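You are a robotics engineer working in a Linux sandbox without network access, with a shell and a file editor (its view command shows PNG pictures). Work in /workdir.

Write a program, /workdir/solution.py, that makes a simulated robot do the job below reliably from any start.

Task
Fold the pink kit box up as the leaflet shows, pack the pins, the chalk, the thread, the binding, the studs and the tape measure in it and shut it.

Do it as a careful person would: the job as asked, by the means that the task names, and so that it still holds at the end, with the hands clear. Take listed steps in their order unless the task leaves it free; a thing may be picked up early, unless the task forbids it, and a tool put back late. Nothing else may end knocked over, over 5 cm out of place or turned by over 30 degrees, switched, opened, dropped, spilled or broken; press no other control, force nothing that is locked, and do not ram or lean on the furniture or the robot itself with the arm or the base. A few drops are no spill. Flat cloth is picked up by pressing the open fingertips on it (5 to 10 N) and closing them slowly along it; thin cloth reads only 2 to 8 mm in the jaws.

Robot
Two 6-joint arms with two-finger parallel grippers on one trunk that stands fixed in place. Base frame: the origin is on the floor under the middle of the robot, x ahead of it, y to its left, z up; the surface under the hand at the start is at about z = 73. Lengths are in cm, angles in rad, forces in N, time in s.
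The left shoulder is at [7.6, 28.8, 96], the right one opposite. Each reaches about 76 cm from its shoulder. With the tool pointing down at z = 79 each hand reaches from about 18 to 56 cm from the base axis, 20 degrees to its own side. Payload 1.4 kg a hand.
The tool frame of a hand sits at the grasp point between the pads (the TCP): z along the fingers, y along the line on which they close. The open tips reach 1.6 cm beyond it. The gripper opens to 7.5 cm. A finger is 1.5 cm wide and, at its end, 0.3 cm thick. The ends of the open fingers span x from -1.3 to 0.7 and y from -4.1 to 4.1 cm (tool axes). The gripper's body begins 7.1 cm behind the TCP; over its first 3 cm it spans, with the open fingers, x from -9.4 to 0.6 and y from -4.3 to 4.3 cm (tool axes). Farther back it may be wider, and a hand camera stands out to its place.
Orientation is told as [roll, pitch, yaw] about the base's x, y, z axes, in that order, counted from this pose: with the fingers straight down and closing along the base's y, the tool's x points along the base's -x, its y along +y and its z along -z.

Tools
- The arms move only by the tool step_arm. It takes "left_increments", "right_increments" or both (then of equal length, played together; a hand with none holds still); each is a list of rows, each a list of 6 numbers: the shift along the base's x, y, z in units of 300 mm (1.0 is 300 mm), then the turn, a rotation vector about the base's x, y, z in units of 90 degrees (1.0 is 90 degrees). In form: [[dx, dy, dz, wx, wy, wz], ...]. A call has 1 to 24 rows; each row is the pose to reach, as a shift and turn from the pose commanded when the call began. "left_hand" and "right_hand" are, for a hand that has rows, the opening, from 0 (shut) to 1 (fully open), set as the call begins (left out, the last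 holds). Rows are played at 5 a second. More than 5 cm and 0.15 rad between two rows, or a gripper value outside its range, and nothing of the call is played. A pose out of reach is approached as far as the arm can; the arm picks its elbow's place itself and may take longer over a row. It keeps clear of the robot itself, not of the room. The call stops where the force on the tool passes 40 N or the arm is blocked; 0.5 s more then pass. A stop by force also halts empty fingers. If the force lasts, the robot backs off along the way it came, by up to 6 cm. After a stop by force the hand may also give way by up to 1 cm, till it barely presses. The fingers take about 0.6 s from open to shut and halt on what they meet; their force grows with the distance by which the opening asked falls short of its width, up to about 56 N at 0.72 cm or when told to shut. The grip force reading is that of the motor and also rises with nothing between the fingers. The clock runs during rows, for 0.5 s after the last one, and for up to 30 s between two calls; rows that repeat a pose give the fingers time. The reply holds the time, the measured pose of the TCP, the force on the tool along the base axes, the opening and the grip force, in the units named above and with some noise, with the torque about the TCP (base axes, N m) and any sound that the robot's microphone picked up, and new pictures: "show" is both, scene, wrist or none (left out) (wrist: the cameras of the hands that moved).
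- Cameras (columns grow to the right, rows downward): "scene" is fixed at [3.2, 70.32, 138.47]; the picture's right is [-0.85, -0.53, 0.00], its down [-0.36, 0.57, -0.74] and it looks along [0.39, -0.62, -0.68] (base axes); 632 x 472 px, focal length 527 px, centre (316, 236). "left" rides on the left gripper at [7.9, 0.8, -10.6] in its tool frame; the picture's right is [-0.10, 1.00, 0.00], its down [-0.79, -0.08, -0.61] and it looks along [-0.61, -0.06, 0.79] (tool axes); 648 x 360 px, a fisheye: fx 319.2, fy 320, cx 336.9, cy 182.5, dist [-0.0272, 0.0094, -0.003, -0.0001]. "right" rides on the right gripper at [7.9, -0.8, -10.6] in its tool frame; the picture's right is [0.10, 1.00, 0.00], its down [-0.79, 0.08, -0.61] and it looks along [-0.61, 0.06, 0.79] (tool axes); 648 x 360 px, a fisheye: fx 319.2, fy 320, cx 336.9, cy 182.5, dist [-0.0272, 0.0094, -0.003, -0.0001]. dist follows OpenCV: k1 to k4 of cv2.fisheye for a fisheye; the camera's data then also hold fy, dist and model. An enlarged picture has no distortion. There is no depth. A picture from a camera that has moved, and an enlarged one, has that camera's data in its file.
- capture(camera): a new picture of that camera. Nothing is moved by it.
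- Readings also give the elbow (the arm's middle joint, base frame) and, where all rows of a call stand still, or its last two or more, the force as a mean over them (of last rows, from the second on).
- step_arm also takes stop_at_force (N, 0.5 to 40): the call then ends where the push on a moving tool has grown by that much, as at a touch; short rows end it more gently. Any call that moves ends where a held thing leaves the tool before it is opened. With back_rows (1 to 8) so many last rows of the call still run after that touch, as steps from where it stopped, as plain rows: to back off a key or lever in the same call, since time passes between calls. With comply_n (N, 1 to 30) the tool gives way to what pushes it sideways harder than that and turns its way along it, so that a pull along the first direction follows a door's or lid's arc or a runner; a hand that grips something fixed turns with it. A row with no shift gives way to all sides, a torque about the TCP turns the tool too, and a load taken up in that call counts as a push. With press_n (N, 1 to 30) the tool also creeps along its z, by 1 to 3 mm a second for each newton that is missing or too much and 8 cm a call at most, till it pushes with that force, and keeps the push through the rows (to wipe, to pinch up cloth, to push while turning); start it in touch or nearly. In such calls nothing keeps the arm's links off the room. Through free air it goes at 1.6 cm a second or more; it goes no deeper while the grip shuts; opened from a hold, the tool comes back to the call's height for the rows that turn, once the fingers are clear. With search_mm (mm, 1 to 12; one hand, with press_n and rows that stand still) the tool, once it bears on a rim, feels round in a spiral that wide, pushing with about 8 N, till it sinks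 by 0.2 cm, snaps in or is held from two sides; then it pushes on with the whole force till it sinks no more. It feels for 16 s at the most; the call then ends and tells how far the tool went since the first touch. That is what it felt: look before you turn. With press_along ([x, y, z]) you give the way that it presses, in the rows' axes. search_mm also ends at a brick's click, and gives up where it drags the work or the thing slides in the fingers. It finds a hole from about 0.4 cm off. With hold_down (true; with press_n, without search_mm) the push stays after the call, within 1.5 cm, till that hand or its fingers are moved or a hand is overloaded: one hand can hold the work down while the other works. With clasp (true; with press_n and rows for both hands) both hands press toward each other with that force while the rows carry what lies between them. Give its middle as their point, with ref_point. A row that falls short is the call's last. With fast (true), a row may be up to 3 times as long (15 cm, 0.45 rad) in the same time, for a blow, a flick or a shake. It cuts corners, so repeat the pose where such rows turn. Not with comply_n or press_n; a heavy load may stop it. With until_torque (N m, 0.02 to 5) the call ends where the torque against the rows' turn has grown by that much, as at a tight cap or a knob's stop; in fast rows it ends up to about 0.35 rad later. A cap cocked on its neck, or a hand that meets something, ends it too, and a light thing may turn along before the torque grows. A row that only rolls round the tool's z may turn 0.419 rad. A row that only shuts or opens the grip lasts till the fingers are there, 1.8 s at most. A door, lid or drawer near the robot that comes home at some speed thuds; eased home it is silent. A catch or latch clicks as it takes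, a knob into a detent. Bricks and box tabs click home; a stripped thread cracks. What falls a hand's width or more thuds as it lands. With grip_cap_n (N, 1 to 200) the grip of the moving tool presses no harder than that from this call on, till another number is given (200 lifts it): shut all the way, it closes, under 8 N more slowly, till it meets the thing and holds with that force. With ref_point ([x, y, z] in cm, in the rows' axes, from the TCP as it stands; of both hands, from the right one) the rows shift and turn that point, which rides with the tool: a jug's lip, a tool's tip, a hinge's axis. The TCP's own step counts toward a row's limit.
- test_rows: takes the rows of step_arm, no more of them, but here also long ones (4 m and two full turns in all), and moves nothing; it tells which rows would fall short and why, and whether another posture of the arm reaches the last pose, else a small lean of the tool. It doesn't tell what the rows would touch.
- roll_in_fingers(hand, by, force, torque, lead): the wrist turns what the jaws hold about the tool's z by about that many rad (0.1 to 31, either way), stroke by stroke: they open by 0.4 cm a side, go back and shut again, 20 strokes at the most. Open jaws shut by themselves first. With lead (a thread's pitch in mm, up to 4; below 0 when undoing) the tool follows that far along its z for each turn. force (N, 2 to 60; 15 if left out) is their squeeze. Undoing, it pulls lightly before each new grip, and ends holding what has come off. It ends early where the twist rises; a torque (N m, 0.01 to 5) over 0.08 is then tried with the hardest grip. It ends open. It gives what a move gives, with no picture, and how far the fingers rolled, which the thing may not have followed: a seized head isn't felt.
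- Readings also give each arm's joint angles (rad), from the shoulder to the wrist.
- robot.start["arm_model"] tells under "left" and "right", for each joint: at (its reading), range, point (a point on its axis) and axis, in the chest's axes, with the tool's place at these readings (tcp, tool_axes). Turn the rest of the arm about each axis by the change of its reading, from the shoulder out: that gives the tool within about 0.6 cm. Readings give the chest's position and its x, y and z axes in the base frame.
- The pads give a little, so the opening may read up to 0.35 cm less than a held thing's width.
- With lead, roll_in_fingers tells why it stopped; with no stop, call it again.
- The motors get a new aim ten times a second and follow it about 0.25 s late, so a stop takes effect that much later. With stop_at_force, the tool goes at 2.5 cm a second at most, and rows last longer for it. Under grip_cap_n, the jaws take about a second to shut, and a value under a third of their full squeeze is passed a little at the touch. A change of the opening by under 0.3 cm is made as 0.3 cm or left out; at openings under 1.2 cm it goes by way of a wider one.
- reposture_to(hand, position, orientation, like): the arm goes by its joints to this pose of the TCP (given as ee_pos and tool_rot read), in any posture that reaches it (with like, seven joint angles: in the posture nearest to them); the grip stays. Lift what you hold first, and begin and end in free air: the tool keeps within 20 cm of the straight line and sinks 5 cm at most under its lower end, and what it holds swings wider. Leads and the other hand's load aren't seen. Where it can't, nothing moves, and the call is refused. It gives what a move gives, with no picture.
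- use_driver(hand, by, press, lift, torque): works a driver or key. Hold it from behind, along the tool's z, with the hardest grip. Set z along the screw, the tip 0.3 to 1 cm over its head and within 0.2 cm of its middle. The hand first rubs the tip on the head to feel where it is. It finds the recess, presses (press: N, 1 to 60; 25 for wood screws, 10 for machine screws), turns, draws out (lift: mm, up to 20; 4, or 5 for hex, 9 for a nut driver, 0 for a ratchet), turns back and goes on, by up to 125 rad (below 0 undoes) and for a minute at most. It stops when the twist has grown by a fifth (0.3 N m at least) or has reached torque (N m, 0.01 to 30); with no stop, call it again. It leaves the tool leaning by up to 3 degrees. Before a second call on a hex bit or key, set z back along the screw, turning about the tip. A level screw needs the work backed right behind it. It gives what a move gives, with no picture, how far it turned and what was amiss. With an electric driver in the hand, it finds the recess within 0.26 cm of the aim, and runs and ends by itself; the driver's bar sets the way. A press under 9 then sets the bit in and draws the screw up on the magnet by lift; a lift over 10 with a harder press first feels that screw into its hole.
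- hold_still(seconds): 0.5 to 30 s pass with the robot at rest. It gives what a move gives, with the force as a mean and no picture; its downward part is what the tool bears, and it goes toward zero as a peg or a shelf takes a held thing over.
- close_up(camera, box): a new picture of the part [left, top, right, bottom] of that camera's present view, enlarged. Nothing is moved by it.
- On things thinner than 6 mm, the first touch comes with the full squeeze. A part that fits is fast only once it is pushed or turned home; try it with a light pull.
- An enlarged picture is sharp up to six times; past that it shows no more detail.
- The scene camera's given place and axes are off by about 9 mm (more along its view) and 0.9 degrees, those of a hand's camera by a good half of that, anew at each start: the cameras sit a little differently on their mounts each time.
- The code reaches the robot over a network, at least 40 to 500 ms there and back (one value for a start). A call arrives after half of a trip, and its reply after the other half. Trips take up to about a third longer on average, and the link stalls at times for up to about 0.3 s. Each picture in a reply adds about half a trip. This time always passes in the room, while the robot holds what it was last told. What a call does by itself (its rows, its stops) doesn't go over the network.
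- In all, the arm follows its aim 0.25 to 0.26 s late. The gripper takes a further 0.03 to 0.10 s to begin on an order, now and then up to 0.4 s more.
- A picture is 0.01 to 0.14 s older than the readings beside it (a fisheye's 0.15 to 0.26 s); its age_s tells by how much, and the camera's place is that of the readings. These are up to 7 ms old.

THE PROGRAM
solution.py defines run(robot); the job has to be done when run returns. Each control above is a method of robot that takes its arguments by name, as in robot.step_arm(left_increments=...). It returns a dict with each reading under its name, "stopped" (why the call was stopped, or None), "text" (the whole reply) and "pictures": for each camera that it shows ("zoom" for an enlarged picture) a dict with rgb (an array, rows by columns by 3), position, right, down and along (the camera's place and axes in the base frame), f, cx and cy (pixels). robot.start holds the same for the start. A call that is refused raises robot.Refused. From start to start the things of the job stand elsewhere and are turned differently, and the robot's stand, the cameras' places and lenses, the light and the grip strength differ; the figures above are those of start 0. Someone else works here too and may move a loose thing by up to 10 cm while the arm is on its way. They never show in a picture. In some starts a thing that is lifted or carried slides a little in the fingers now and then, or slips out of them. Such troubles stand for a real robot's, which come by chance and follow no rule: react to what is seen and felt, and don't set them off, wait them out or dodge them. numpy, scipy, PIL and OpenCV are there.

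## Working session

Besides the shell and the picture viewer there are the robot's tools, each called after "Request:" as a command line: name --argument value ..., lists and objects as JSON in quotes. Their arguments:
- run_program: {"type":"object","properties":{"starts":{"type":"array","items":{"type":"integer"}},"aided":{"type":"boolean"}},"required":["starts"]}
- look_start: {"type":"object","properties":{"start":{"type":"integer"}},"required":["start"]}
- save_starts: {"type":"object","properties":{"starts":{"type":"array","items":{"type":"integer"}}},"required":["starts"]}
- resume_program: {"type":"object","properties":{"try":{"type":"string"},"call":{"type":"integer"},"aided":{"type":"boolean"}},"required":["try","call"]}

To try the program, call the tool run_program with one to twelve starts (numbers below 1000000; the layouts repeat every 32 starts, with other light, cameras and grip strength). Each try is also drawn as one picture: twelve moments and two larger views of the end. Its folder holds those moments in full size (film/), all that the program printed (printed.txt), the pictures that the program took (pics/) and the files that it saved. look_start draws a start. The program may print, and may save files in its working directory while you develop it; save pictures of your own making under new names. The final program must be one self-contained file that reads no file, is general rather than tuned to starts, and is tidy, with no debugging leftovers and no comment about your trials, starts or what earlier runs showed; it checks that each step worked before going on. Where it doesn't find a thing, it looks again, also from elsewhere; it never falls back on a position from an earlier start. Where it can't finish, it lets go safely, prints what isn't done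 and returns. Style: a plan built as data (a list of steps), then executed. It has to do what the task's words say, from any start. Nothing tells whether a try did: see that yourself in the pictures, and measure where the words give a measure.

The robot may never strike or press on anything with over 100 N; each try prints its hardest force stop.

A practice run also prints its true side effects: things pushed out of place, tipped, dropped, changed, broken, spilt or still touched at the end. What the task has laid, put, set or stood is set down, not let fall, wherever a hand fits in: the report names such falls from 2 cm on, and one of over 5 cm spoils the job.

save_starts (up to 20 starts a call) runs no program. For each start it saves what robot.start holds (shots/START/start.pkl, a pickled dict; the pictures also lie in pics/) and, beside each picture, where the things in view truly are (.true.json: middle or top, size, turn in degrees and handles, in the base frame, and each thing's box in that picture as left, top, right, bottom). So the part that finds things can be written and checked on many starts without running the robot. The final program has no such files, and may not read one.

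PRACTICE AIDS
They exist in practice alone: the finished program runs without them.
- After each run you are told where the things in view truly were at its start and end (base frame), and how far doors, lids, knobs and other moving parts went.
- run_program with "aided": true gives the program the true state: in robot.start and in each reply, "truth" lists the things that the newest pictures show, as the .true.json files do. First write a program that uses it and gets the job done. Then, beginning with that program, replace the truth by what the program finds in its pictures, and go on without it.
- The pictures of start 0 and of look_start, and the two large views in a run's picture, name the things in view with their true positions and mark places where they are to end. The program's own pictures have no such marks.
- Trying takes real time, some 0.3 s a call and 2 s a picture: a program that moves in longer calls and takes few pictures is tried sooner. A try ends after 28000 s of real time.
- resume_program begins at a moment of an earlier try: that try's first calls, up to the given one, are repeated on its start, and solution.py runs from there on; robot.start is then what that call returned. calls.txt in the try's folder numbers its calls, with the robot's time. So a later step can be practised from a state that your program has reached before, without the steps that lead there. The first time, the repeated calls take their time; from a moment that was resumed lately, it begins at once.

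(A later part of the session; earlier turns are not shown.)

```bash
cd /workdir/src; cat a_base.py b_box.py
```

```text
"""Fold the pink kit box, pack the six things into it and shut it.

Lengths are in cm, forces in N, and angles in degrees except for the arms' joints.
A pose is a 4 x 4 matrix; most functions also take stacks of them.
"""
import re
from contextlib import suppress
from dataclasses import dataclass, field, replace
from functools import lru_cache, reduce
from itertools import groupby, product

import cv2
import numpy as np
from scipy import ndimage, sparse
from scipy.optimize import least_squares
from scipy.sparse.csgraph import dijkstra
from scipy.spatial.transform import Rotation

TABLE = 73.0
HANDS = ('left', 'right')
SIGN = {'left': 1, 'right': -1}
OTHER = {'left': 'right', 'right': 'left'}
X, Y, UP = np.eye(3)


class Trouble(Exception):
    """A step went wrong and has to be looked at again."""


class Halted(Trouble):
    """An arm met too much resistance."""


# ---------------------------------------------------------------- geometry

def dot(a, b):
    return np.einsum('...i,...i->...', a, b)


def norm(v):
    return np.sqrt(dot(v, v))


def unit(v):
    return v / (norm(v)[..., None] + 1e-12)


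def polar(angle):
    return np.stack([np.cos(np.radians(angle)), np.sin(np.radians(angle))], -1)


def wrap(angle):
    return (angle + 180) % 360 - 180


def turned(rotvec):
    return Rotation.from_rotvec(rotvec).as_matrix()


def rot(axis, angle):
    return turned(np.radians(angle) * np.asarray(axis, float))


def pose(place, axes):
    place, axes = np.asarray(place, float), np.asarray(axes, float)
    result = np.zeros(np.broadcast_shapes(place.shape[:-1], axes.shape[:-2]) + (4, 4))
    result[..., :3, :3], result[..., :3, 3], result[..., 3, 3] = axes, place, 1
    return result


def axes_of(z, x):
    """Axes with the given z, and with x as near as it can be to the given one."""
    z = unit(np.asarray(z, float))
    x = unit(x - z * dot(x, z)[..., None])
    return np.stack([x, np.cross(z, x), z], -1)


def lying(spot):
    """The pose of something that lies on the table at (x, y, yaw)."""
    spot = np.asarray(spot, float)
    (c, s), zero = np.moveaxis(polar(spot[..., 2]), -1, 0), 0 * spot[..., 0]
    return pose(np.stack([spot[..., 0], spot[..., 1], zero + TABLE], -1),
                axes_of(np.stack([zero, zero, zero + 1], -1), np.stack([c, s, zero], -1)))


def carried(T, points):
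    """Points given in the frame T, in the outer frame."""
    return np.asarray(points, float) @ np.swapaxes(T[..., :3, :3], -1, -2) + T[..., None, :3, 3]


def twisted(T, twist):
    """The pose T shifted by twist[:3] and turned about its own origin by twist[3:]."""
    return pose(T[..., :3, 3] + twist[..., :3], turned(twist[..., 3:]) @ T[..., :3, :3])


def twist_to(start, end):
    turn = end[..., :3, :3] @ np.swapaxes(start[..., :3, :3], -1, -2)
    return np.concatenate([end[..., :3, 3] - start[..., :3, 3], Rotation.from_matrix(turn).as_rotvec()], -1)


# ---------------------------------------------------------------- the arms

SHOULDER = {hand: np.array([6.0, 30.0 * SIGN[hand], 96.0]) for hand in HANDS}
NECK, UPPER, FORE, WRIST, HAND, CRANK = 2.0, 26.4, 25.22, 7.4, 16.65, 4.35
ELBOW_BEND = 0.24
TIP = 1.6
JAWS = 7.5
LIMITS = np.array([[-2.58, 3.02], [-1.536, 2.059], [0.36, 3.054], [-1.536, 1.536], [0.035, 3.107], [-2.059, 2.059]]).T
STIFFNESS = np.array([8000, 8000, 8000, 1000, 1000, 1000.0])
FRICTION = np.radians([0.13, 0.33, 0.3, 0.25, 0.2, 0.28])
LINK_MASS = np.array([1.47, 0.98, 0.47, 0.4, 0.75])
MAX_LEAN = 8.7
FINGERS_DOWN = np.diag([-1.0, 1.0, -1.0])

# Balls (x, y, z, radius) in the tool frame that wrap the open gripper, its wrist and its camera.
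BALLS = np.array([(x, s * y, z, r) for s in (1, -1) for x, y, z, r in (
    (0, 4, 0.4, 1.6), (-1, 4, -3, 2.5), (-0.8, 4.7, -5.9, 2.8), (-4.6, 4.4, -4.8, 2.7), (-7.9, 4.95, -6.65, 2.5))]
    + [(-CRANK, 0, -9, 4.5), (-CRANK, 0, -13, 3.3), (-CRANK, 0, -HAND, 3.4),
       (8.6, 0.8, -12.4, 2.2), (4.8, 0, -12.4, 1.7), (1, 0, -13, 1.8)])
BEAM_MIDDLE, BEAM_HALF = np.array([0, 0, 82.8]), np.array([15.4, 43, 3])


def joints(hand, T):
    """The joint angles that put the tool at T; out of reach, the elbow's lies beyond its limit."""
    x, z = T[..., :3, 0], T[..., :3, 2]
    wrist = T[..., :3, 3] - HAND * z - CRANK * x - SHOULDER[hand]
    ahead = unit(wrist * (1, 1, 0))
    across = np.cross(UP, ahead)
    sideways = dot(z, across)
    link = unit(z - across * sideways[..., None])
    end = wrist - WRIST * link
    out, up = dot(end, ahead) - NECK, end[..., 2]
    span = np.hypot(out, up) + 1e-9
    upper = np.arctan2(up, out) + np.arccos(np.clip((UPPER ** 2 + span ** 2 - FORE ** 2) / (2 * UPPER * span), -1, 1))
    fore = np.arctan2(up - UPPER * np.sin(upper), out - UPPER * np.cos(upper))
    pitch = np.arctan2(link[..., 2], dot(link, ahead))
    pitch = np.where(pitch > 1.6, pitch - 2 * np.pi, pitch)
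    x0 = np.cross(across, link)
    return np.stack([-SIGN[hand] * np.arctan2(ahead[..., 1], ahead[..., 0]), np.pi / 2 - upper,
                     ELBOW_BEND + upper - fore, fore - pitch - ELBOW_BEND,
                     np.pi / 2 + SIGN[hand] * np.arcsin(np.clip(sideways, -1, 1)),
                     -SIGN[hand] * np.arctan2(dot(x, np.cross(z, x0)), dot(x, x0))], -1)


def chain(hand, q):
    """The tool's pose, and a point and the axis of each joint, at the joint angles q."""
    s, q = SIGN[hand], np.moveaxis(q, -1, 0)[..., None]
    ahead = X * np.cos(q[0]) - s * Y * np.sin(q[0])
    across = np.cross(UP, ahead)
    pitches = np.pi / 2 - np.cumsum([q[1], q[2] - ELBOW_BEND, q[3] + ELBOW_BEND], 0)
    upper, fore, link = ahead * np.cos(pitches) + UP * np.sin(pitches)
    points = SHOULDER[hand] + np.cumsum([0 * ahead, NECK * ahead, UPPER * upper, FORE * fore, WRIST * link, 0 * ahead], 0)
    z = link * np.sin(q[4]) - s * across * np.cos(q[4])
    x0 = np.cross(across, link)
    x = x0 * np.cos(q[5]) - s * np.cross(z, x0) * np.sin(q[5])
    axes = [0 * ahead - s * UP, across, across, across, -s * x0, -s * z]
    return pose(points[5] + HAND * z + CRANK * x, axes_of(z, x)), np.stack(list(points), -2), np.stack(axes, -2)


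def leaned(hand, q, point, force):
    """The joint angles to command so that the soft arm, held at q, presses with this force at this point."""
    T, points, axes = chain(hand, q)
    give = dot(np.cross(axes, point[..., None, :] - points), force[..., None, :]) / STIFFNESS
    shift = norm(chain(hand, q + give)[0][..., :3, 3] - T[..., :3, 3])
    return q + give * np.minimum(1, MAX_LEAN / (shift + 1e-9))[..., None]


def balls(hand, T):
    return carried(T, BALLS[:, :3] * (1, SIGN[hand], 1))


def box_distance(offsets):
    return norm(np.maximum(offsets, 0)) + np.minimum(reduce(np.maximum, np.moveaxis(offsets, -1, 0)), 0)


def trunk_gap(hand, T):
    """The gap between the gripper and the robot's beam and shoulders."""
    at = balls(hand, T)
    beam = box_distance(abs(at - BEAM_MIDDLE) - BEAM_HALF)
    shoulder = box_distance(np.stack([np.hypot(at[..., 0] - 7, abs(at[..., 1]) - 30) - 5.8, abs(at[..., 2] - 96) - 10], -1))
    return (np.minimum(beam, shoulder) - BALLS[:, 3]).min(-1)


def off_the_trunk(hand, T):
    """The pose T, shifted away from the trunk if the robot would refuse it as too near."""
    for _ in range(3):
        gap, *beside = trunk_gap(hand, twisted(T, 0.1 * np.eye(4, 6, -1)))
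        T = twisted(T, np.r_[unit(np.array(beside) - gap) * max(0, 0.6 - gap), 0, 0, 0])
    return T


def joint_room(q):
    return np.minimum(q - LIMITS[0], LIMITS[1] - q).min(-1)


ARM_RADII = np.r_[BALLS[:, 3], np.full(14, 3.6)]


def arm_balls(hand, T):
    """The middles of the balls that wrap the whole arm; their sizes are ARM_RADII."""
    points = chain(hand, joints(hand, T))[1]
    stops = np.r_[np.linspace(1.1, 1.85, 6), np.linspace(2, 3, 7), 3.5]
    return np.concatenate([balls(hand, T), np.maximum(0, 1 - abs(stops[:, None] - np.arange(6))) @ points], -2)


def arms_gap(hand, T, other_T):
    """The gap between one arm with its tool at T and the other with its tool at other_T."""
    own, other = arm_balls(hand, T), arm_balls(OTHER[hand], other_T)
    return (norm(own[..., None, :] - other[..., None, :, :]) - ARM_RADII[:, None] - ARM_RADII).min((-1, -2))


def finger_slice(height, width, count=2):
    """Points on the inner and outer faces of both fingers, so far above their tips."""
    back = np.interp(height, (0, 1.05, 3.25, 5.2, 6.2, 6.65), (-0.65, -1.35, -3.35, -5.35, -7.35, -9.4))
    return np.array([[(x, s * (width / 2 + y), TIP - height) for x in np.linspace(back, 0.6, count)
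                      for y in (0, 0.25 + 0.344 * min(height, 6.7))] for s in (1, -1)])


@lru_cache
def gripper_skin(width):
    """Points (x, y, z, radius) on the gripper, opened this wide, from 2.5 cm above its tips on."""
    skin = [(*point, 0) for height, count in ((3, 4), (4, 4), (5, 5), (5.8, 6), (6.65, 8), (7.8, 8))
            for point in finger_slice(height, width, count).reshape(-1, 3)]
    skin += [(x, y, TIP - h, 0) for x in np.linspace(-9.4, 0.6, 7) for y in np.linspace(-4.4, 4.4, 5) for h in (8.4, 10.3)]
    skin += [(-CRANK, 0, TIP - h, 3) for h in (13, 16, 19, 22)] + [(x, 0, -12.2, 1) for x in (0, 1.5, 3, 4.5, 6)]
    return np.array(skin + [(8.3, 0, -12, 2.6)])


# ---------------------------------------------------------------- the box

CARD = 0.3
HALF_LENGTH, HALF_WIDTH = 10.65, 8.16
WALL, TOP, INNER, LID, FLAP = 4.82, 0.66, 4.62, 15.24, 3.92


@dataclass(frozen=True)
class Panel:
    """A panel of the flat blank. Its frame has the floor's middle as origin and y toward the lid."""
    parent: str
    hinge: tuple
    outward: tuple
    outline: tuple

    @property
    def length(self):
        return ((np.array(self.outline) - self.hinge) @ self.outward).max()

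    @property
    def breadth(self):
        """Half the length of the edge that lies opposite the hinge."""
        corners = np.array(self.outline) - self.hinge
        return abs(corners[corners @ self.outward > self.length - 0.01] @ self.outward[::-1]).min()


def cut_blank():
    def both(*half):
        return half + tuple((-x, y) for x, y in half[::-1])

    blank = {
        'floor': Panel('', (0, 0), (0, 0), both((10.65, -8.16), (10.65, 8.16))),
        'front wall': Panel('floor', (0, -8.16), (0, -1), both((10.75, -12.98), (10.75, -8.16))),
        'wall top': Panel('front wall', (0, -12.98), (0, -1), both((10.35, -13.64), (10.35, -12.98))),
        'inner wall': Panel('wall top', (0, -13.64), (0, -1), both((10.15, -18.26), (10.35, -13.64))),
        'back wall': Panel('floor', (0, 8.16), (0, 1), both((10.68, 8.16), (10.68, 12.98))),
        'lid': Panel('back wall', (0, 12.98), (0, 1), both((10.2, 12.98), (10.2, 28.22))),
        'lid flap': Panel('lid', (0, 28.22), (0, 1), both((9.72, 28.22), (8.58, 32.14)))}
    for s, side in ((-1, 'left '), (1, 'right ')):
        for name, parent, hinge, outward, outline in (
                ('side', 'floor', (10.65, 0), (1, 0), ((10.65, -7.82), (15.47, -7.82), (15.47, 7.82), (10.65, 7.82))),
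                ('front ear', side + 'side', (13.1, -7.82), (0, -1),
                 ((10.93, -7.82), (10.93, -13.8), (14.35, -13.8), (15.29, -11.75), (15.29, -7.82))),
                ('back ear', side + 'side', (13.1, 7.82), (0, 1),
                 ((10.93, 7.82), (15.28, 7.82), (15.28, 11.35), (14.28, 13.33), (10.93, 13.33))),
                ('wing', 'lid', (10.2, 22), (1, 0), ((10.2, 13.4), (11.79, 14.12), (12.61, 15.04), (13.41, 16.27),
                                                     (14.22, 17.96), (14.22, 25.95), (10.2, 27.53)))):
            blank[side + name] = Panel(parent, (s * hinge[0], hinge[1]), (s * outward[0], outward[1]),
                                       tuple((s * x, y) for x, y in outline[::s]))
    return blank


BLANK = cut_blank()
PANELS = list(BLANK)
CREASES = PANELS[1:]


def rides_on(panel, crease):
    return bool(panel) and (panel == crease or rides_on(BLANK[panel].parent, crease))


RIDES = np.array([[rides_on(panel, crease) for crease in CREASES] for panel in PANELS])


def solid(name):
    """A panel's faces (normal, offset, whether it is a bare cut) and points with directions along its rims."""
    creases = [p for n, p in BLANK.items() if p.parent and name in (n, p.parent)]
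    faces, rims = [(*UP, CARD / 2, 0), (*-UP, CARD / 2, 0)], []
    corners = np.array(BLANK[name].outline)
    for a, b in zip(corners, np.roll(corners, -1, 0)):
        along, count = unit(b - a), int(norm(b - a) / 0.6)
        normal = np.array([along[1], -along[0]])
        cut = all(abs((a - p.hinge) @ p.outward) + abs((b - p.hinge) @ p.outward) > 0.01 for p in creases)
        faces.append((*normal, 0, normal @ a, cut))
        rims += [(PANELS.index(name), *a + (b - a) * (k + 0.5) / count, z, *along, 0)
                 for k in range(count) for z in (CARD / 2, -CARD / 2)]
    return np.array(faces), np.array(rims)


FACES = [solid(name)[0] for name in PANELS]
RIMS = np.concatenate([solid(name)[1] for name in PANELS])
RIM_PANEL = RIMS[:, 0].astype(int)


def fold(angles):
    """The pose of each panel in the box's frame, whose origin is on the table."""
    frames = {'floor': pose(UP * CARD / 2, np.eye(3))}
    for name in CREASES:
        panel = BLANK[name]
        turn, hinge = rot(np.cross((*panel.outward, 0), UP), angles[name]), np.array((*panel.hinge, 0))
        frames[name] = frames[panel.parent] @ pose(hinge - turn @ hinge, turn)
    return np.array(list(frames.values()))


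def rim_points(frames, chosen=slice(None)):
    T = frames[RIM_PANEL[chosen]]
    return dot(T[:, :3, :3], RIMS[chosen, None, 1:4]) + T[:, :3, 3]


def hits_pink(frames, origin, rays):
    """Whether each ray first meets a printed face of the card, rather than a cut edge or nothing."""
    depth, pink = np.full(len(rays), np.inf), np.zeros(len(rays), bool)
    for T, faces in zip(frames, FACES):
        normals = faces[:, :3] @ T[:3, :3].T
        rate = rays @ normals.T + 1e-12
        reach = (faces[:, 3] - normals @ (origin - T[:3, 3])) / rate
        entries = np.where(rate < 0, reach, -np.inf)
        near = entries.max(1)
        hit = (near < np.where(rate < 0, np.inf, reach).min(1)) & (near > 0) & (near < depth)
        depth[hit], pink[hit] = near[hit], faces[entries[hit].argmax(1), 4] == 0
    return pink


def card_gap(frames, points, skip=()):
    """How far points are from the nearest panel."""
    gaps = []
    for T, name in zip(frames, PANELS):
        if name not in skip:
            low, high = np.min(BLANK[name].outline, 0), np.max(BLANK[name].outline, 0)
            local = (points - T[:3, 3]) @ T[:3, :3]
            gaps.append(box_distance(abs(local - (*(low + high) / 2, 0)) - (*(high - low) / 2, CARD / 2)))
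    return np.min(gaps, 0, initial=np.inf)


def body_gap(poses, angles, width, skip=()):
    """The gap between the gripper's body, at poses in the box's frame, and the table or the box folded like this."""
    skin = gripper_skin(width)
    points = carried(poses, skin[:, :3])
    return (np.minimum(card_gap(fold(angles), points, skip), points[..., 2]) - skin[:, 3]).min(-1)


def rise(angles, crease):
    """The angle between the table and a panel, counting the creases between it and the floor."""
    return angles[crease] + rise(angles, BLANK[crease].parent) if crease in angles else 0
```

```bash
cd /workdir/src; cat c_eye.py d_belief.py
```

```text
# ---------------------------------------------------------------- pictures

@dataclass(frozen=True)
class View:
    """A picture. Its camera's pose has right, down and along as axes."""
    camera: str
    rgb: np.ndarray
    at: np.ndarray
    focal: np.ndarray
    centre: np.ndarray
    fisheye: np.ndarray

    @classmethod
    def of(cls, camera, picture):
        axes = np.stack([picture[key] for key in ('right', 'down', 'along')], -1)
        return cls(camera, picture['rgb'], pose(picture['position'], Rotation.from_matrix(axes).as_matrix()),
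                   np.array([picture['f'], picture.get('fy', picture['f'])]), np.array([picture['cx'], picture['cy']]),
                   np.array(picture['dist'] if picture.get('model') == 'fisheye' else []))

    @property
    def origin(self):
        return self.at[:3, 3]

    def project(self, points):
        local = (points - self.origin) @ self.at[:3, :3]
        if len(self.fisheye):
            radius = norm(local[..., :2]) + 1e-9
            angle = np.arctan2(radius, local[..., 2])
            scale = np.where(angle < 1.02, angle * np.polyval([*self.fisheye[::-1], 1], angle ** 2), 10) / radius
        else:
            scale = 1 / np.maximum(local[..., 2], 1e-3)
        return self.centre + self.focal * local[..., :2] * scale[..., None]

    def shows(self, pixels):
        return ((pixels > 3) & (pixels < np.array(self.rgb.shape[1::-1]) - 4)).all(-1)

    def slopes(self, points, normals):
        """How fast the points' pixels move along the normals when the points move."""
        moved = self.project(points[:, None] + 0.01 * np.eye(3)) - self.project(points)[:, None]
        return dot(moved, normals[:, None]) / 0.01

    def normals(self, points, along, toward):
        """The pixels of points on edges, and the edges' normals in the picture, on the side of toward."""
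        pixels = self.project(points)
        normals = unit(self.project(points + 0.05 * along) - pixels)[:, ::-1] * (1, -1)
        return pixels, normals * np.sign(dot(self.project(points + 0.05 * toward) - pixels, normals))[:, None]

    def cover(self, middles, radii):
        """A mask of the pixels that these balls cover."""
        mask = np.zeros(self.rgb.shape[:2], np.uint8)
        for pixel, middle, radius in zip(self.project(middles), middles, radii):
            if abs(pixel).max() < 3000:
                size = self.focal[0] * radius / max(norm(middle - self.origin), radius)
                cv2.circle(mask, tuple(int(v) for v in pixel), int(size), 1, -1)
        return mask > 0

    def fingers(self, tool, width):
        """A mask of the pixels that the fingers of the camera's own hand cover."""
        mask = np.zeros(self.rgb.shape[:2], np.uint8)
        slices = self.project(carried(tool, [finger_slice(height, width) for height in np.linspace(0, 6.6, 7)]))
        for finger in np.concatenate([slices[:-1], slices[1:]], 2).reshape(-1, 8, 2):
            cv2.fillConvexPoly(mask, cv2.convexHull(finger.astype(np.int32)), 1)
        return cv2.dilate(mask, np.ones((9, 9))) > 0


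def sample(image, pixels):
    return ndimage.map_coordinates(image, [pixels[..., 1], pixels[..., 0]], order=1, cval=np.nan)


def log_colour(rgb):
    """Per pixel: log(red / green), log(blue / green) and the log of the brightest channel."""
    logs = np.log(cv2.GaussianBlur(rgb.astype(np.float32), (0, 0), 0.7) + 6)
    return logs[..., 0] - logs[..., 1], logs[..., 2] - logs[..., 1], logs.max(-1)


def pinkness(rgb):
    """1 on the card's printed faces, 0 on other things, and NaN on the dark gripper and board."""
    red, blue, bright = log_colour(rgb)
    card = (red > 0.26) & (red < 0.7) & (abs(blue) < 0.14) & (bright > 4.6)
    red0, blue0 = (min(np.median(red[card]), 0.45), np.median(blue[card])) if card.sum() > 800 else (0.38, -0.01)
    red, blue = red - red0, blue - blue0
    pink = np.clip(np.minimum.reduce([1 + red / 0.28, 1 + blue / 0.32, (0.85 - red) / 0.3, (0.5 - blue) / 0.3]), 0, 1)
    dark = ndimage.binary_opening((bright < 4.65) & (pink < 0.5) & (blue > -0.2), np.ones((9, 9)))
    return np.where(ndimage.binary_dilation(dark, np.ones((7, 7))), np.nan, pink).astype(np.float32)


def find_falls(image, pixels, normals, reach):
    """Along each normal, within its reach: where the image falls, whether it does, and whether that is in view."""
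    steps = np.arange(-np.ceil(reach.max(initial=1)) - 2, np.ceil(reach.max(initial=1)) + 2.1, 0.5)
    lines = pixels[:, None] + normals[:, None] * steps[:, None]
    values = np.mean([sample(image, lines + k * normals[:, None, ::-1] * (1, -1)) for k in (-2, 0, 2)], 0)
    windows = np.lib.stride_tricks.sliding_window_view(values, 9, 1)
    falls = windows[..., :3].mean(-1) - windows[..., -3:].mean(-1)
    in_view = np.isfinite(falls[:, falls.shape[1] // 2])
    away = abs(steps[4:-4]) / reach[:, None]
    falls = np.where(away <= 1, np.nan_to_num(falls), 0)
    rows, best = np.arange(len(pixels)), (falls * (1 - 0.4 * away ** 2)).argmax(1)
    window = np.nan_to_num(windows[rows, best])
    high, low = window[:, :2].mean(1, keepdims=True), window[:, -2:].mean(1, keepdims=True)
    offsets = steps[best] - 0.25 + 0.5 * np.clip((window - low) / (high - low + 1e-6), 0, 1).sum(1)
    return offsets, falls[rows, best] > 0.4, in_view


def card_edges(view, frames):
    """The rim points at which pink should meet something else: which, where, their pixels and normals."""
    chosen = np.flatnonzero(view.shows(view.project(rim_points(frames))))
    points = rim_points(frames, chosen)
    along = dot(frames[RIM_PANEL[chosen], :3, :3], RIMS[chosen, None, 4:])
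    rays = unit(points - view.origin)
    across = np.cross(rays, along)
    beside = rays + np.array([0.4, 2, -0.4, -2])[:, None, None] * unit(across) / view.focal[0]
    pink = hits_pink(frames, view.origin, beside.reshape(-1, 3)).reshape(4, -1)
    keep = (pink[0] == pink[1]) & (pink[2] == pink[3]) & (pink[0] != pink[2]) & (norm(across) > 0.25)
    outward = unit(across) * np.where(pink[0], -1, 1)[:, None]
    return (chosen[keep], points[keep], *view.normals(points[keep], along[keep], outward[keep]))


# ---------------------------------------------------------------- the estimate

def finger_outline():
    """Points, directions and outward sides along the open fingers' edges, as the hand's camera sees them."""
    outer = np.array([(0.6, 0.27, 1.6), (0.6, 0.5, 0.6), (0.6, 0.6, -0.7), (0.6, 1.28, -2.4), (0.6, 2.17, -4.4)])
    inner = np.array([(-0.64, 0.07, 1.6), (-1.34, 0.02, 0.55), (-2.3, 0.06, -0.5), (-3.35, 0.15, -1.65), (-4.6, 0.25, -2.9)])
    rows = [np.array([a + (b - a) * t + Y * JAWS / 2, unit(b - a), Y * side]) * (1, s, 1)
            for s in (1, -1) for line, side in ((outer, 1), (inner, -1))
            for a, b in zip(line, line[1:]) for t in (0.2, 0.5, 0.8)]
    return np.moveaxis(rows, 1, 0)


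def state_layout():
    """Where each unknown lies in the state, and how uncertain it is at first."""
    spreads = {'scene': [0.8] * 3 + [0.015] * 3, 'box': [0.0] * (3 + len(CREASES))}
    for hand in HANDS:
        offsets, sags, base = [0.035] * 6, [0.001, 0.002, 0.005, 0.005], [0.4] * 3 + [0.012] * 2
        spreads[hand] = offsets + sags + base + [0.006] * 3 + [0.003] * 6
        spreads[hand, 'mount'] = [0.5] * 3 + [0.008] * 3
    ends = np.cumsum([len(s) for s in spreads.values()])
    return {key: np.arange(end - len(s), end) for (key, s), end in zip(spreads.items(), ends)}, np.concatenate(list(spreads.values()))


SLOT, FIRST_SPREAD = state_layout()
FIRST_GUESS = np.zeros(len(FIRST_SPREAD))
FIRST_GUESS[[SLOT[hand][6:10] for hand in HANDS]] = 0.001, 0.001, 0.011, 0.011
FINGER_OUTLINE = finger_outline()


def arm_errors(hand, T, about):
    """The twist (rows) about a point that each unknown of an arm (columns) gives to its tool.

    The unknowns: joint offsets, sag under the arm's weight, the base's shift and tilt, link lengths, joint play.
    """
    tool, points, axes = chain(hand, joints(hand, T))
    turns = np.concatenate([np.cross(axes, about - points), axes], -1)
    links = np.diff(points[1:5], axis=0)
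    masses = np.r_[points[1:4] + links / 2, points[4] + np.outer((2, 8), tool[:3, 2])]
    loads = np.triu(dot(axes[1:5, None], np.cross(masses - points[1:5, None], -UP))) @ LINK_MASS * 0.0981
    tilts = np.c_[np.cross([X, Y], about - points[0]), [X, Y]]
    return np.r_[turns, turns[1:5] * loads[:, None], np.eye(3, 6), tilts, links @ np.eye(3, 6), turns].T


@dataclass
class Belief:
    """A Kalman filter over the errors of both arms and all cameras, the box's place and its creases' angles."""
    x: np.ndarray = field(default_factory=FIRST_GUESS.copy)
    P: np.ndarray = field(default_factory=lambda: np.diag(FIRST_SPREAD ** 2))

    def copy(self):
        return Belief(self.x.copy(), self.P.copy())

    @property
    def spot(self):
        return self.x[SLOT['box'][:3]]

    @property
    def angles(self):
        return dict(zip(CREASES, self.x[SLOT['box'][3:]]))

    def frames(self):
        return lying(self.spot) @ fold(self.angles)

    def reset(self, slots, values, spreads):
        self.x[slots] = values
        self.P[slots], self.P[:, slots] = 0, 0
        self.P[slots, slots] = np.square(spreads)

    def expect(self, angles, spread=6):
        self.reset(SLOT['box'][[3 + CREASES.index(crease) for crease in angles]], list(angles.values()), spread)

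    def supposing(self, angles):
        guess = self.copy()
        guess.expect(angles, 8)
        return guess

    def expect_spot(self, spot, shift=1.0, turn=3.0):
        self.reset(SLOT['box'][:3], spot, (shift, shift, turn))

    def loosen(self, shift, turn, bend):
        """The box may have moved, and the creases that have been worked may have given."""
        slots = SLOT['box']
        self.P[slots, slots] += np.square([shift, shift, turn] + [bend if abs(a) > 4 else 0.2 * bend for a in self.angles.values()])

    def arm_moved(self, hand, travel):
        """The play in the joints changes as they travel."""
        slots, kept = SLOT[hand][-6:], np.exp(-travel / 0.6)
        self.x[slots] *= kept
        self.P[slots] *= kept
        self.P[:, slots] *= kept
        self.P[slots, slots] += (1 - kept ** 2) * FIRST_SPREAD[slots] ** 2

    def true_tool(self, hand, read):
        return twisted(read, arm_errors(hand, read, read[:3, 3]) @ self.x[SLOT[hand]])

    def read_tool(self, hand, true):
        """What the arm reads when its tool truly is at this pose."""
        read = true
        for _ in range(2):
            read = twisted(true, -arm_errors(hand, read, read[:3, 3]) @ self.x[SLOT[hand]])
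        return read

    def camera_errors(self, view, tool):
        """The twist of a camera about its own place, as a linear map of the state."""
        errors = np.zeros((6, len(self.x)))
        if view.camera == 'scene':
            errors[:, SLOT['scene']] = np.eye(6)
        else:
            errors[:, SLOT[view.camera]] = arm_errors(view.camera, tool, view.origin)
            errors[:, SLOT[view.camera, 'mount']] = np.kron(np.eye(2), tool[:3, :3])
        return errors

    def true_view(self, view, tool):
        return replace(view, at=twisted(view.at, self.camera_errors(view, tool) @ self.x))

    def absorb(self, image, predict, mapping, noise, widest=40):
        """Fit the state to edges in an image, from coarse to fine; return which of them agree, and which are in view.

        predict() gives the edges' pixels, normals and slopes by the quantities that mapping draws from the state.
        """
        start, gain = self.x.copy(), self.P @ mapping.T
        prior = mapping @ gain
        for shrink in (1, 0.6, 0.35, 0.2, 0.1, 0, 0):
            pixels, normals, slopes, blur = predict()
            reach = np.maximum(3, shrink * np.minimum(3.5 * np.sqrt(dot(slopes @ prior, slopes)), widest))
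            offsets, found, in_view = find_falls(image, pixels, normals, reach)
            wanted, misses, scale = offsets + slopes @ (mapping @ (self.x - start)), offsets, np.hypot(blur, reach / 3)
            for _ in range(4):
                weights = found / (1 + (misses / scale) ** 2) / (noise * scale) ** 2
                information = slopes.T * weights @ slopes
                blend = np.linalg.inv(np.eye(len(prior)) + information @ prior)
                pull = blend @ (slopes.T * weights @ wanted)
                misses = wanted - slopes @ (prior @ pull)
            self.x = start + gain @ pull
        self.P = self.P - gain @ blend @ information @ gain.T
        self.P = (self.P + self.P.T) / 2
        return found & in_view & (abs(misses) < 1.5 * scale), in_view

    def see_fingers(self, view, tool):
        """Learn from the open fingers how a hand's camera sits on its mount."""
        slots, seat = SLOT[view.camera, 'mount'], np.linalg.inv(tool) @ view.at
        points = FINGER_OUTLINE[0]

        def predict():
            mounted = replace(view, at=twisted(seat, self.x[slots]))
            pixels, normals = mounted.normals(*FINGER_OUTLINE)
            slopes = mounted.slopes(points, normals)
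            return pixels, normals, -np.c_[slopes, np.cross(points - mounted.origin, slopes)], 0

        darkness = np.clip((135 - cv2.GaussianBlur(view.rgb.max(-1).astype(np.float32), (0, 0), 0.7)) / 65, 0, 1)
        self.absorb(darkness, predict, np.eye(len(self.x))[slots], 0.6)

    def see_box(self, view, tool, image):
        """Learn from the card's edges where the box is, how it is folded, and where the camera truly is.

        Return for each panel how many points of its edges agree with the picture, and how many are in view.
        """
        errors, panels = self.camera_errors(view, tool), []
        hinges = np.array([(*BLANK[name].hinge, 0) for name in CREASES])
        axes = np.cross([(*BLANK[name].outward, 0) for name in CREASES], UP)

        def predict():
            true, frames = replace(view, at=twisted(view.at, errors @ self.x)), self.frames()
            chosen, points, pixels, normals = card_edges(true, frames)
            panels[:], slopes = RIM_PANEL[chosen], true.slopes(points, normals)
            pivots = dot(frames[:, :3, :3], np.r_[[0 * UP], hinges][:, None]) + frames[:, :3, 3]
            turns = dot(frames[:, :3, :3], np.r_[[UP], axes][:, None])
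            swings = np.radians(dot(np.cross(turns, points[:, None] - pivots), slopes[:, None]))
            swings[:, 1:] *= RIDES[RIM_PANEL[chosen]]
            by_camera = -np.c_[slopes, np.cross(points - true.origin, slopes)]
            return pixels, normals, np.c_[by_camera, slopes[:, :2], swings], 0.04 * norm(slopes)

        verdicts = self.absorb(image, predict, np.r_[errors, np.eye(len(self.x))[SLOT['box']]], 2.0)
        return np.array([np.bincount(np.array(panels, int), verdict, len(PANELS)) for verdict in verdicts])



@dataclass(frozen=True)
class Shot:
    """A picture, the pose read for the tool that carries its camera, the pixels that the robot hides, and the pink."""
    view: View
    tool: np.ndarray
    hidden: np.ndarray
    pink: np.ndarray


@dataclass(frozen=True)
class Fit:
    """A guess, what pictures make of it, and for each panel how many edge points agree with them and how many show."""
    guess: Belief
    belief: Belief
    agree: np.ndarray
    shown: np.ndarray

    @classmethod
    def of(cls, guess, shots):
        belief = guess.copy()
        return cls(guess, belief, *sum(belief.see_box(shot.view, shot.tool, shot.pink) for shot in shots))

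    @classmethod
    def best(cls, guesses, shots):
        """The best fit among guesses, of which the first is the likeliest."""
        first, *others = (cls.of(guess, shots) for guess in guesses)
        return max([first] + [fit for fit in others if fit.score > first.score + 3], key=lambda fit: fit.score)

    @property
    def score(self):
        return 1.6 * self.agree.sum() - 0.6 * self.shown.sum()

    @property
    def share(self):
        return self.agree.sum() / max(self.shown.sum(), 40)

    def mended(self, shots):
        """Where the edges of what turns on a crease do not agree, try out all angles of that crease."""
        fit = self
        for crease, rides in zip(CREASES, RIDES.T):
            if fit.shown[rides].sum() > 10 and fit.agree[rides].sum() < 0.5 * fit.shown[rides].sum():
                other = Fit.best([fit.guess.supposing({crease: angle}) for angle in range(0, 115, 14)], shots)
                if other.score > fit.score + 8 and other.agree[rides].sum() > max(8, 0.65 * other.shown[rides].sum()):
                    fit = other
        return fit
```

```bash
cd /workdir/src; cat f_rig.py k_plan.py
```

```text
# ---------------------------------------------------------------- moving and looking

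@dataclass(frozen=True)
class Aim:
    """A pose for a tool, and the force with which it is to press there, at a point given in its own frame."""
    pose: np.ndarray
    force: np.ndarray = field(default_factory=lambda: 0 * UP)
    point: np.ndarray = field(default_factory=lambda: TIP * UP)

    def within(self, T):
        return Aim(T @ self.pose, T[..., :3, :3] @ self.force, self.point)

    def shifted(self, by):
        return Aim(pose(self.pose[..., :3, 3] + by, self.pose[..., :3, :3]))

    def backed(self, by):
        return self.shifted(-by * self.pose[..., :3, 2])

    def command(self, hand):
        q = joints(hand, self.pose)
        if not self.force.any():
            return q
        return leaned(hand, q, dot(self.pose[..., :3, :3], self.point[..., None, :]) + self.pose[..., :3, 3], self.force)


def read_pose(reply, hand):
    return pose(reply[hand + '_ee_pos'], Rotation.from_euler('xyz', reply[hand + '_tool_rot']).as_matrix() @ FINGERS_DOWN)


def as_rows(start, poses):
    return (twist_to(start, poses) / ([30] * 3 + [np.pi / 2] * 3)).tolist()


class Arm:
    """What one arm was last told, all in terms of its own readings."""

    def __init__(self, hand, reply):
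        self.hand = hand
        self.drag, self.trim = np.zeros((2, 6))
        self.restart(reply)

    def restart(self, reply):
        self.command = read_pose(reply, self.hand)
        self.aim = Aim(self.command)

    def rows(self, aims, pace, rest):
        """The aims on the way through these, and the poses to command for them, ahead of the joints' friction."""
        path = []
        for start, end in zip([self.aim] + aims, aims):
            step = twist_to(start.pose, end.pose)
            far = np.array([step, twist_to(*(chain(self.hand, aim.command(self.hand))[0] for aim in (start, end)))])
            count = int(np.ceil(max(norm(far[:, :3]).max() / pace, norm(far[:, 3:]).max() / 0.115, 1)))
            path += [Aim(twisted(start.pose, t * step), start.force + t * (end.force - start.force),
                         end.point if end.force.any() else start.point) for t in np.arange(1, count + 1) / count]
        path += path[-1:] * rest
        commands = []
        for aim, change in zip(path, np.diff([joints(self.hand, aim.pose) for aim in [self.aim] + path], axis=0)):
            self.drag = np.clip(self.drag + change / 0.003, -1, 1)
            q = aim.command(self.hand) + FRICTION * self.drag + self.trim
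            commands.append(off_the_trunk(self.hand, chain(self.hand, np.clip(q, LIMITS[0] + 0.005, LIMITS[1] - 0.005))[0]))
        return path, np.array(commands)


class Rig:
    """The robot together with what is believed about it and the box."""

    def __init__(self, robot):
        self.robot, self.reply = robot, robot.start
        self.arms = {hand: Arm(hand, robot.start) for hand in HANDS}
        self.belief = Belief()
        self.room = None
        self.clicks = 0

    @property
    def frame(self):
        return lying(self.belief.spot)

    def tool(self, hand):
        return self.belief.true_tool(hand, read_pose(self.reply, hand))

    def width(self, hand):
        return self.reply[hand + '_grip_width']

    def call(self, name, **arguments):
        try:
            reply = getattr(self.robot, name)(**arguments)
        except self.robot.Refused as refusal:
            raise Trouble(f'refused: {refusal}')
        if 'left_ee_pos' in reply:
            for hand in HANDS:
                travel = joints(hand, read_pose(reply, hand)) - joints(hand, read_pose(self.reply, hand))
                self.belief.arm_moved(hand, abs(travel).sum())
            self.reply = reply
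        self.clicks += len(re.findall('click', reply['text']))
        return reply

    def wait(self, seconds):
        self.call('hold_still', seconds=seconds)

    def move(self, hand, aims, pace=3.6, width=None, cap=None, rest=1, free=False):
        """Take a tool through aims in the base frame, at so many cm a row. A free move ends without touching."""
        arm = self.arms[hand]
        aims = [replace(aim, pose=self.belief.read_tool(hand, aim.pose)) for aim in aims] or [arm.aim]
        options = {} if width is None else {hand + '_hand': float(np.clip(width / JAWS, 0, 1))}
        options.update({} if cap is None else {'grip_cap_n': cap})
        for _ in range(3):
            aims = self.play(arm, *arm.rows(aims, pace, rest), options)
            if not aims:
                break
        if free:
            arm.trim += 0.5 * np.clip(joints(hand, arm.aim.pose) - joints(hand, read_pose(self.reply, hand)), -0.03, 0.03)

    def play(self, arm, path, commands, options):
        """Send the rows. Card that shifts in the jaws may stop a call; then return the aims that are left."""
        for first in range(0, len(path), 24):
            reply = self.call('step_arm', **{arm.hand + '_increments': as_rows(arm.command, commands[first:first + 24])}, **options)
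            if not reply['stopped'] and 'short' not in reply['text']:
                arm.aim, arm.command = path[first:first + 24][-1], commands[first:first + 24][-1]
                continue
            other = self.arms[OTHER[arm.hand]]
            holding = other.aim
            arm.restart(reply)
            if not reply['stopped']:
                raise Trouble('the arm fell short')
            other.restart(reply)
            if holding.force.any():
                self.play(other, *other.rows([holding], 1.5, 1), {})
            if 'held thing' not in reply['stopped']:
                raise Halted(reply['stopped'])
            return path[first + int(re.search(r'row (\d+)', reply['stopped']).group(1)) - 1:]
        return []

    def follow(self, hand, aims, **options):
        """As move, with aims in the box's frame."""
        self.move(hand, [aim.within(self.frame) for aim in aims], **options)

    def grip(self, hand, width, cap=None, rest=2):
        self.move(hand, [], width=width, cap=cap, rest=rest)

    def clearances(self, hand, T):
        """For poses of a tool: its gaps to the trunk, the other arm, the table, the box and the surroundings."""
        at = balls(hand, T)
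        gaps = [trunk_gap(hand, T) - 0.5, arms_gap(hand, T, self.tool(OTHER[hand])) - 4, (at[..., 2] - BALLS[:, 3]).min(-1) - TABLE]
        if self.room:
            gaps += [(card_gap(self.belief.frames(), at) - BALLS[:, 3]).min(-1), self.room.gap(at, BALLS[:, 3])]
        return np.array(gaps)

    def fly(self, hand, goal, width=None, floor=0):
        """Take a tool to a pose through free air, by way of higher postures where the direct one is too tight."""
        start, end = joints(hand, self.tool(hand)), joints(hand, goal)

        def raised(q, reach, height):
            ahead = np.array([np.cos(q[0]), -SIGN[hand] * np.sin(q[0]), 0])
            place = SHOULDER[hand] * (1, 1, 0) + reach * ahead + height * UP
            return np.r_[joints(hand, pose(place, axes_of(-UP, -ahead)))[:5], q[5]]

        def lifted(T, height):
            return joints(hand, Aim(T).shifted(height * UP).pose)

        highs = (30, 86), (30, 93), (24, 93), (24, 102)
        detours = [[]] + [[lifted(self.tool(hand), a), lifted(goal, b)] for a, b in ((4, 4), (9, 9))]
        detours += [[raised((start + end) / 2, *high)] for high in highs]
        detours += [[lifted(self.tool(hand), 3), raised(start, *high), raised(end, *high), lifted(goal, 3)] for high in highs]
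        best = None
        for detour in detours:
            stops = [start, *detour, end]
            q = np.concatenate([np.linspace(a, b, int(abs(b - a).max() / 0.07) + 2)[1:] for a, b in zip(stops, stops[1:])])
            path = chain(hand, np.r_[[start], q])[0]
            gaps = self.clearances(hand, path)
            gaps[2] -= floor
            spare = min((gaps.min(1) - np.minimum(gaps[:, [0, -1]].min(1) - 0.3, 2)).min(), 30 * joint_room(q[:-1]).min(initial=1))
            if best is None or spare > best[0]:
                best = spare, path[1:]
            if spare >= 0:
                break
        if best[0] < -1:
            raise Trouble(f'no free way for the {hand} arm')
        self.move(hand, [Aim(T) for T in best[1]], width=width, rest=2, free=True)

    def park(self, hand):
        rest = chain(hand, np.array([0.0, -0.2, 1.75, 0.85, np.pi / 2, 0]))[0]
        if norm(twist_to(self.tool(hand), rest)[:3]) > 5:
            self.fly(hand, rest)

    def picture(self, camera):
        view = View.of(camera, self.call('capture', camera=camera)['pictures'][camera])
        tool = None if camera == 'scene' else read_pose(self.reply, camera)
        true = self.belief.true_view(view, tool)
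        hidden = np.any([true.fingers(self.tool(hand), self.width(hand)) if hand == camera
                         else true.cover(arm_balls(hand, self.tool(hand)), ARM_RADII) for hand in HANDS], 0)
        return Shot(view, tool, hidden, np.where(hidden, np.nan, pinkness(view.rgb)))

    def search(self, prior, shots):
        """The best fit of the box to these pictures, wherever it lies."""
        known, guesses = prior.spot.any(), []
        for shot in shots:
            true = prior.true_view(shot.view, shot.tool)
            for spot in likely_spots(true, shot.pink, prior.angles, prior.spot[:2] if known else np.array([40.0, 0])):
                guesses.append(prior.copy())
                guesses[-1].expect_spot(spot)
        return Fit.best(([prior] if known else []) + guesses, shots)

    def see(self, shots, doubts=()):
        """Measure the box, also trying out other angles (doubts) for some creases. Return how far it had shifted."""
        before = self.belief.copy()
        before.loosen(0.15, 0.4, 1.5)
        fit = Fit.best([before] + [before.supposing(doubt) for doubt in doubts], shots)
        if fit.share < 0.65:
            fit.guess.loosen(0.5, 1.5, 3)
            shots = [self.picture('scene')] + [shot for shot in shots if shot.view.camera != 'scene']
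            fit = self.search(fit.guess, shots)
        fit = fit.mended(shots)
        if fit.share < 0.5:
            raise Trouble('the box is not to be made out')
        self.belief = fit.belief
        return norm(self.belief.spot[:2] - before.spot[:2]) + 0.25 * abs(wrap(self.belief.spot[2] - before.spot[2]))

    def look(self, *cameras, doubts=()):
        return self.see([self.picture(camera) for camera in cameras], doubts)


# ---------------------------------------------------------------- the job

class Bench(Site):
    """The site, with what is known of the things to pack."""

    def __init__(self, robot):
        super().__init__(robot)
        self.things, self.packed, self.sights = {}, {}, []

    def foot_at(self, place):
        """The height above the table of what lies under a place."""
        if card_gap(self.belief.frames(), np.array([*place[:2], TABLE + CARD / 2])) < 0.1:
            return CARD
        return BOARD if self.room is None or lookup(self.room.to_board, place[None])[0] < 0 else 0

    def spot_thing(self, name, views, miss, within=14):
        """Note where these views show a thing, if any does; its yaw stays as near as it can to what it was."""
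        fits = [fit for view in views for fit in find_thing(view, THINGS[name], self.foot_at)
                if fit[0] < miss and (name not in self.things or norm(fit[1][:2] - self.things[name][0][:2]) < within)]
        if not fits:
            return False
        _, spot, foot = min(fits, key=lambda fit: fit[0])
        yaw = self.things[name][0][2] if name in self.things else 0
        self.things[name] = np.array([*spot[:2], yaw if THINGS[name].round else yaw + wrap(2 * (spot[2] - yaw)) / 2]), foot
        x, y, _ = carried(np.linalg.inv(self.frame), [(*spot[:2], TABLE)])[0]
        self.packed.pop(name, None)
        if abs(x) < 9.2 and abs(y) < 6.6:
            self.packed[name] = np.array([x, y, spot[2] - self.belief.spot[2]])
        return True

    def view(self, camera):
        shot = self.picture(camera)
        return self.belief.true_view(shot.view, shot.tool)

    def locate(self, name, hand, miss=0.3):
        """Measure with a hand's camera where a thing lies, and return how far that is from where it was thought to be."""
        old = self.things[name][0]
        if not self.spot_thing(name, [self.view(hand)], miss):
            self.hunt(name)
            raise Trouble(f'the {name} could not be seen at first')
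        return norm((self.things[name][0] - old) * (1, 1, 0.08))

    def hunt(self, name):
        """Look for a thing from above where it last was, then all over the table."""
        targets = [self.things[name][0][:2]] if name in self.things else []
        for target in targets + [(x, y) for y in (-20, 0, 20, -35, 35) for x in (52, 32)]:
            hand = 'right' if target[1] < 5 else 'left'
            self.park(OTHER[hand])
            for T in self.viewpoints(hand, np.array(target), 1, (15,)):
                self.fly(hand, T, JAWS, floor=5)
                if self.spot_thing(name, [self.view(hand), self.view('scene')], 0.3, np.inf):
                    return
        raise Trouble(f'the {name} cannot be found')

    def carry(self, hand, name, lifted, above, put):
        """Carry the gripped thing up, over to an aim above the box and down, and let go of it there."""
        width = self.width(hand)
        self.move(hand, lifted, pace=2)
        if self.width(hand) > width - 1:
            self.fly(hand, above.within(self.frame).pose, floor=3)
        if self.width(hand) > width - 1:
            self.look(hand)
            self.follow(hand, [put.shifted(2.2 * UP)], pace=1.5, free=True)
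            self.follow(hand, [put], pace=0.6)
        if self.width(hand) < width - 1:
            self.hunt(name)
            raise Trouble(f'the {name} slipped out')
        self.grip(hand, width + 1)
        self.follow(hand, [above], pace=2, rest=2)
        self.things[name] = np.array([*carried(self.frame, [(*THINGS[name].slot, 0)])[0, :2], self.belief.spot[2] + 90]), CARD
        self.packed[name] = np.array([*THINGS[name].slot, 90])

    def viewpoints(self, hand, target, count, heights):
        """Poses, as unlike each other as may be, from which a hand's camera looks at a place on the table."""
        height, lean, azimuth, roll = np.array(list(product(heights, (0, 18, 36), range(0, 360, 45), range(0, 360, 30)))).T
        ahead = np.c_[polar(azimuth), 0 * azimuth]
        axes = axes_of(ahead * polar(lean)[:, 1:] - UP * polar(lean)[:, :1], -ahead) @ rot(UP, roll[:, None])
        eye, sight = axes @ (7.9, 0, -10.6), axes @ (-0.61, 0, 0.79)
        places = (*target, TABLE) - eye + sight * ((height + eye[:, 2]) / np.minimum(sight[:, 2], -0.1))[:, None]
        poses = pose(places, axes)[sight[:, 2] < -0.5]
        poses = poses[(joint_room(joints(hand, poses)) > 0.15) & (self.clearances(hand, poses).min(0) > 2.5)]
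        chosen, q = [], joints(hand, poses)
        novelty = -poses[:, 2, :3] @ (-0.61, 0, 0.79)
        for _ in range(min(count, len(poses))):
            chosen.append(novelty.argmax())
            novelty = norm(q[:, None] - q[chosen]).min(1)
        return poses[sorted(chosen, key=lambda k: q[k, 5])]

    def chart(self, *cameras):
        """Look at the box, and add the pictures to the map of the table and the things on it."""
        shots = [self.picture(camera) for camera in cameras]
        if not self.belief.spot.any():
            self.belief.expect_spot(self.search(self.belief, shots).belief.spot)
        self.see(shots)
        self.sights += [(self.belief.true_view(shot.view, shot.tool), shot.hidden) for shot in shots]
        for name in THINGS:
            self.spot_thing(name, [view for view, _ in self.sights[-len(shots):]], 0.2 if name in self.things else 0.5)
        self.room = Room(self.sights, self.belief.frames(), np.array([spot[:2] for spot, _ in self.things.values()]))

    def survey(self):
        """Find everything, and learn the errors of the arms and cameras by viewing the flat blank from several sides."""
        for hand in HANDS:
            shot = self.picture(hand)
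            self.belief.see_fingers(shot.view, shot.tool)
        self.chart('scene', *HANDS)
        for hand in HANDS:
            self.park(hand)
        self.chart('scene')
        for hand, y, count in (('right', 7, 4), ('left', -6, 3), ('left', 14, 3)):
            self.park(OTHER[hand])
            target = min(carried(self.frame, [(x, y + dy, 0) for x in (-6, 6) for dy in (-8, 8)])[:, :2],
                         key=lambda place: norm(place - SHOULDER[hand][:2]))
            for T in self.viewpoints(hand, target, count, (9, 13)):
                self.fly(hand, T, floor=4)
                self.chart(hand)
        for name in THINGS:
            if name not in self.things:
                self.hunt(name)

    def retreat(self):
        """Let go of the card and take both hands up and away."""
        for hand in HANDS:
            here = Aim(self.tool(hand))
            self.arms[hand].restart(self.reply)
            self.move(hand, [here], width=max(3, self.width(hand) + 1), rest=2)
            if self.clearances(hand, here.pose).min() < 2:
                self.move(hand, [here.backed(4), here.backed(4).shifted(4 * UP)], pace=1.5)
        for hand in HANDS:
            self.park(hand)


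def make_plan(first, second):
    """The leaflet's steps, then the packing, then the lid; first and second name the two sides."""
    on_lid = tuple(product((0, 6, -6), (13, 20, 4)))
    at_the_ends = (0, -3), (0, 26), (7, 30), (-7, 30), (7, 22), (-7, 22), (5, -3), (-5, -3)
    plan = []
    for side in (first, second):
        plan += [Prise(f'{side} side', 1.2), Fold(f'{side} side', 146, 76)]
    plan += [Ear(f'{side} front ear', on_lid, 16) for side in (first, second)]
    plan += [Prise('inner wall', 0.4, 37), RaiseFront(), RollOver()]
    plan += [Ear(f'{side} back ear', at_the_ends, 10) for side in (first, second)]
    for side in (first, second):
        plan += [Prise(f'{side} wing', 1.0), Fold(f'{side} wing', 156, 87)]
    plan += [Prise('lid flap', 1.0), Fold('lid flap', 102, 52)]
    plan += [Pack(name) for name in THINGS]
    return plan + [CreaseLid(), Shut()]


def best_plan(rig):
    """The plan that begins with the side that is easier to get at as the blank lies."""
    def start_ease(plan):
        prise, fold_up = plan[:2]
        angles = rig.belief.angles
        return sum(weight * rig.rate_best(ways, rig.frame[None])[0] for weight, ways in (
            (2, prise.ways(rig, angles)), (1, fold_up.ways(rig, {**angles, **prise.outcome}))))

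    return max(make_plan('left', 'right'), make_plan('right', 'left'), key=start_ease)


def execute(rig, plan, at=0):
    """Do each step until it is seen to be done, going back to the one before if that has come undone."""
    tries = dict.fromkeys(plan, 0)
    while at < len(plan):
        step = plan[at]
        if step.done(rig):
            at += 1
        elif at and not plan[at - 1].done(rig):
            at -= 1
        elif tries[step] == step.tries:
            return plan[at:]
        else:
            tries[step] += 1
            try:
                step.perform(rig, rig.prepare([later for later in plan[at:] if not later.done(rig)]))
            except Trouble as trouble:
                print(f'While {step}: {trouble}')
                recover(rig)
    return []


def recover(rig):
    for _ in range(3):
        try:
            rig.retreat()
            rig.belief.loosen(0.7, 2, 4)
            rig.look('scene', *HANDS)
            return
        except Trouble as trouble:
            print(f'While drawing back: {trouble}')


def run(robot):
    rig = Bench(robot)
    try:
        rig.survey()
        left = execute(rig, best_plan(rig))
    except Trouble as trouble:
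        left = [f'everything ({trouble})']
    recover(rig)
    print('Not done: ' + ', '.join(map(str, left)) if left else 'The box is folded, packed and shut.')
```

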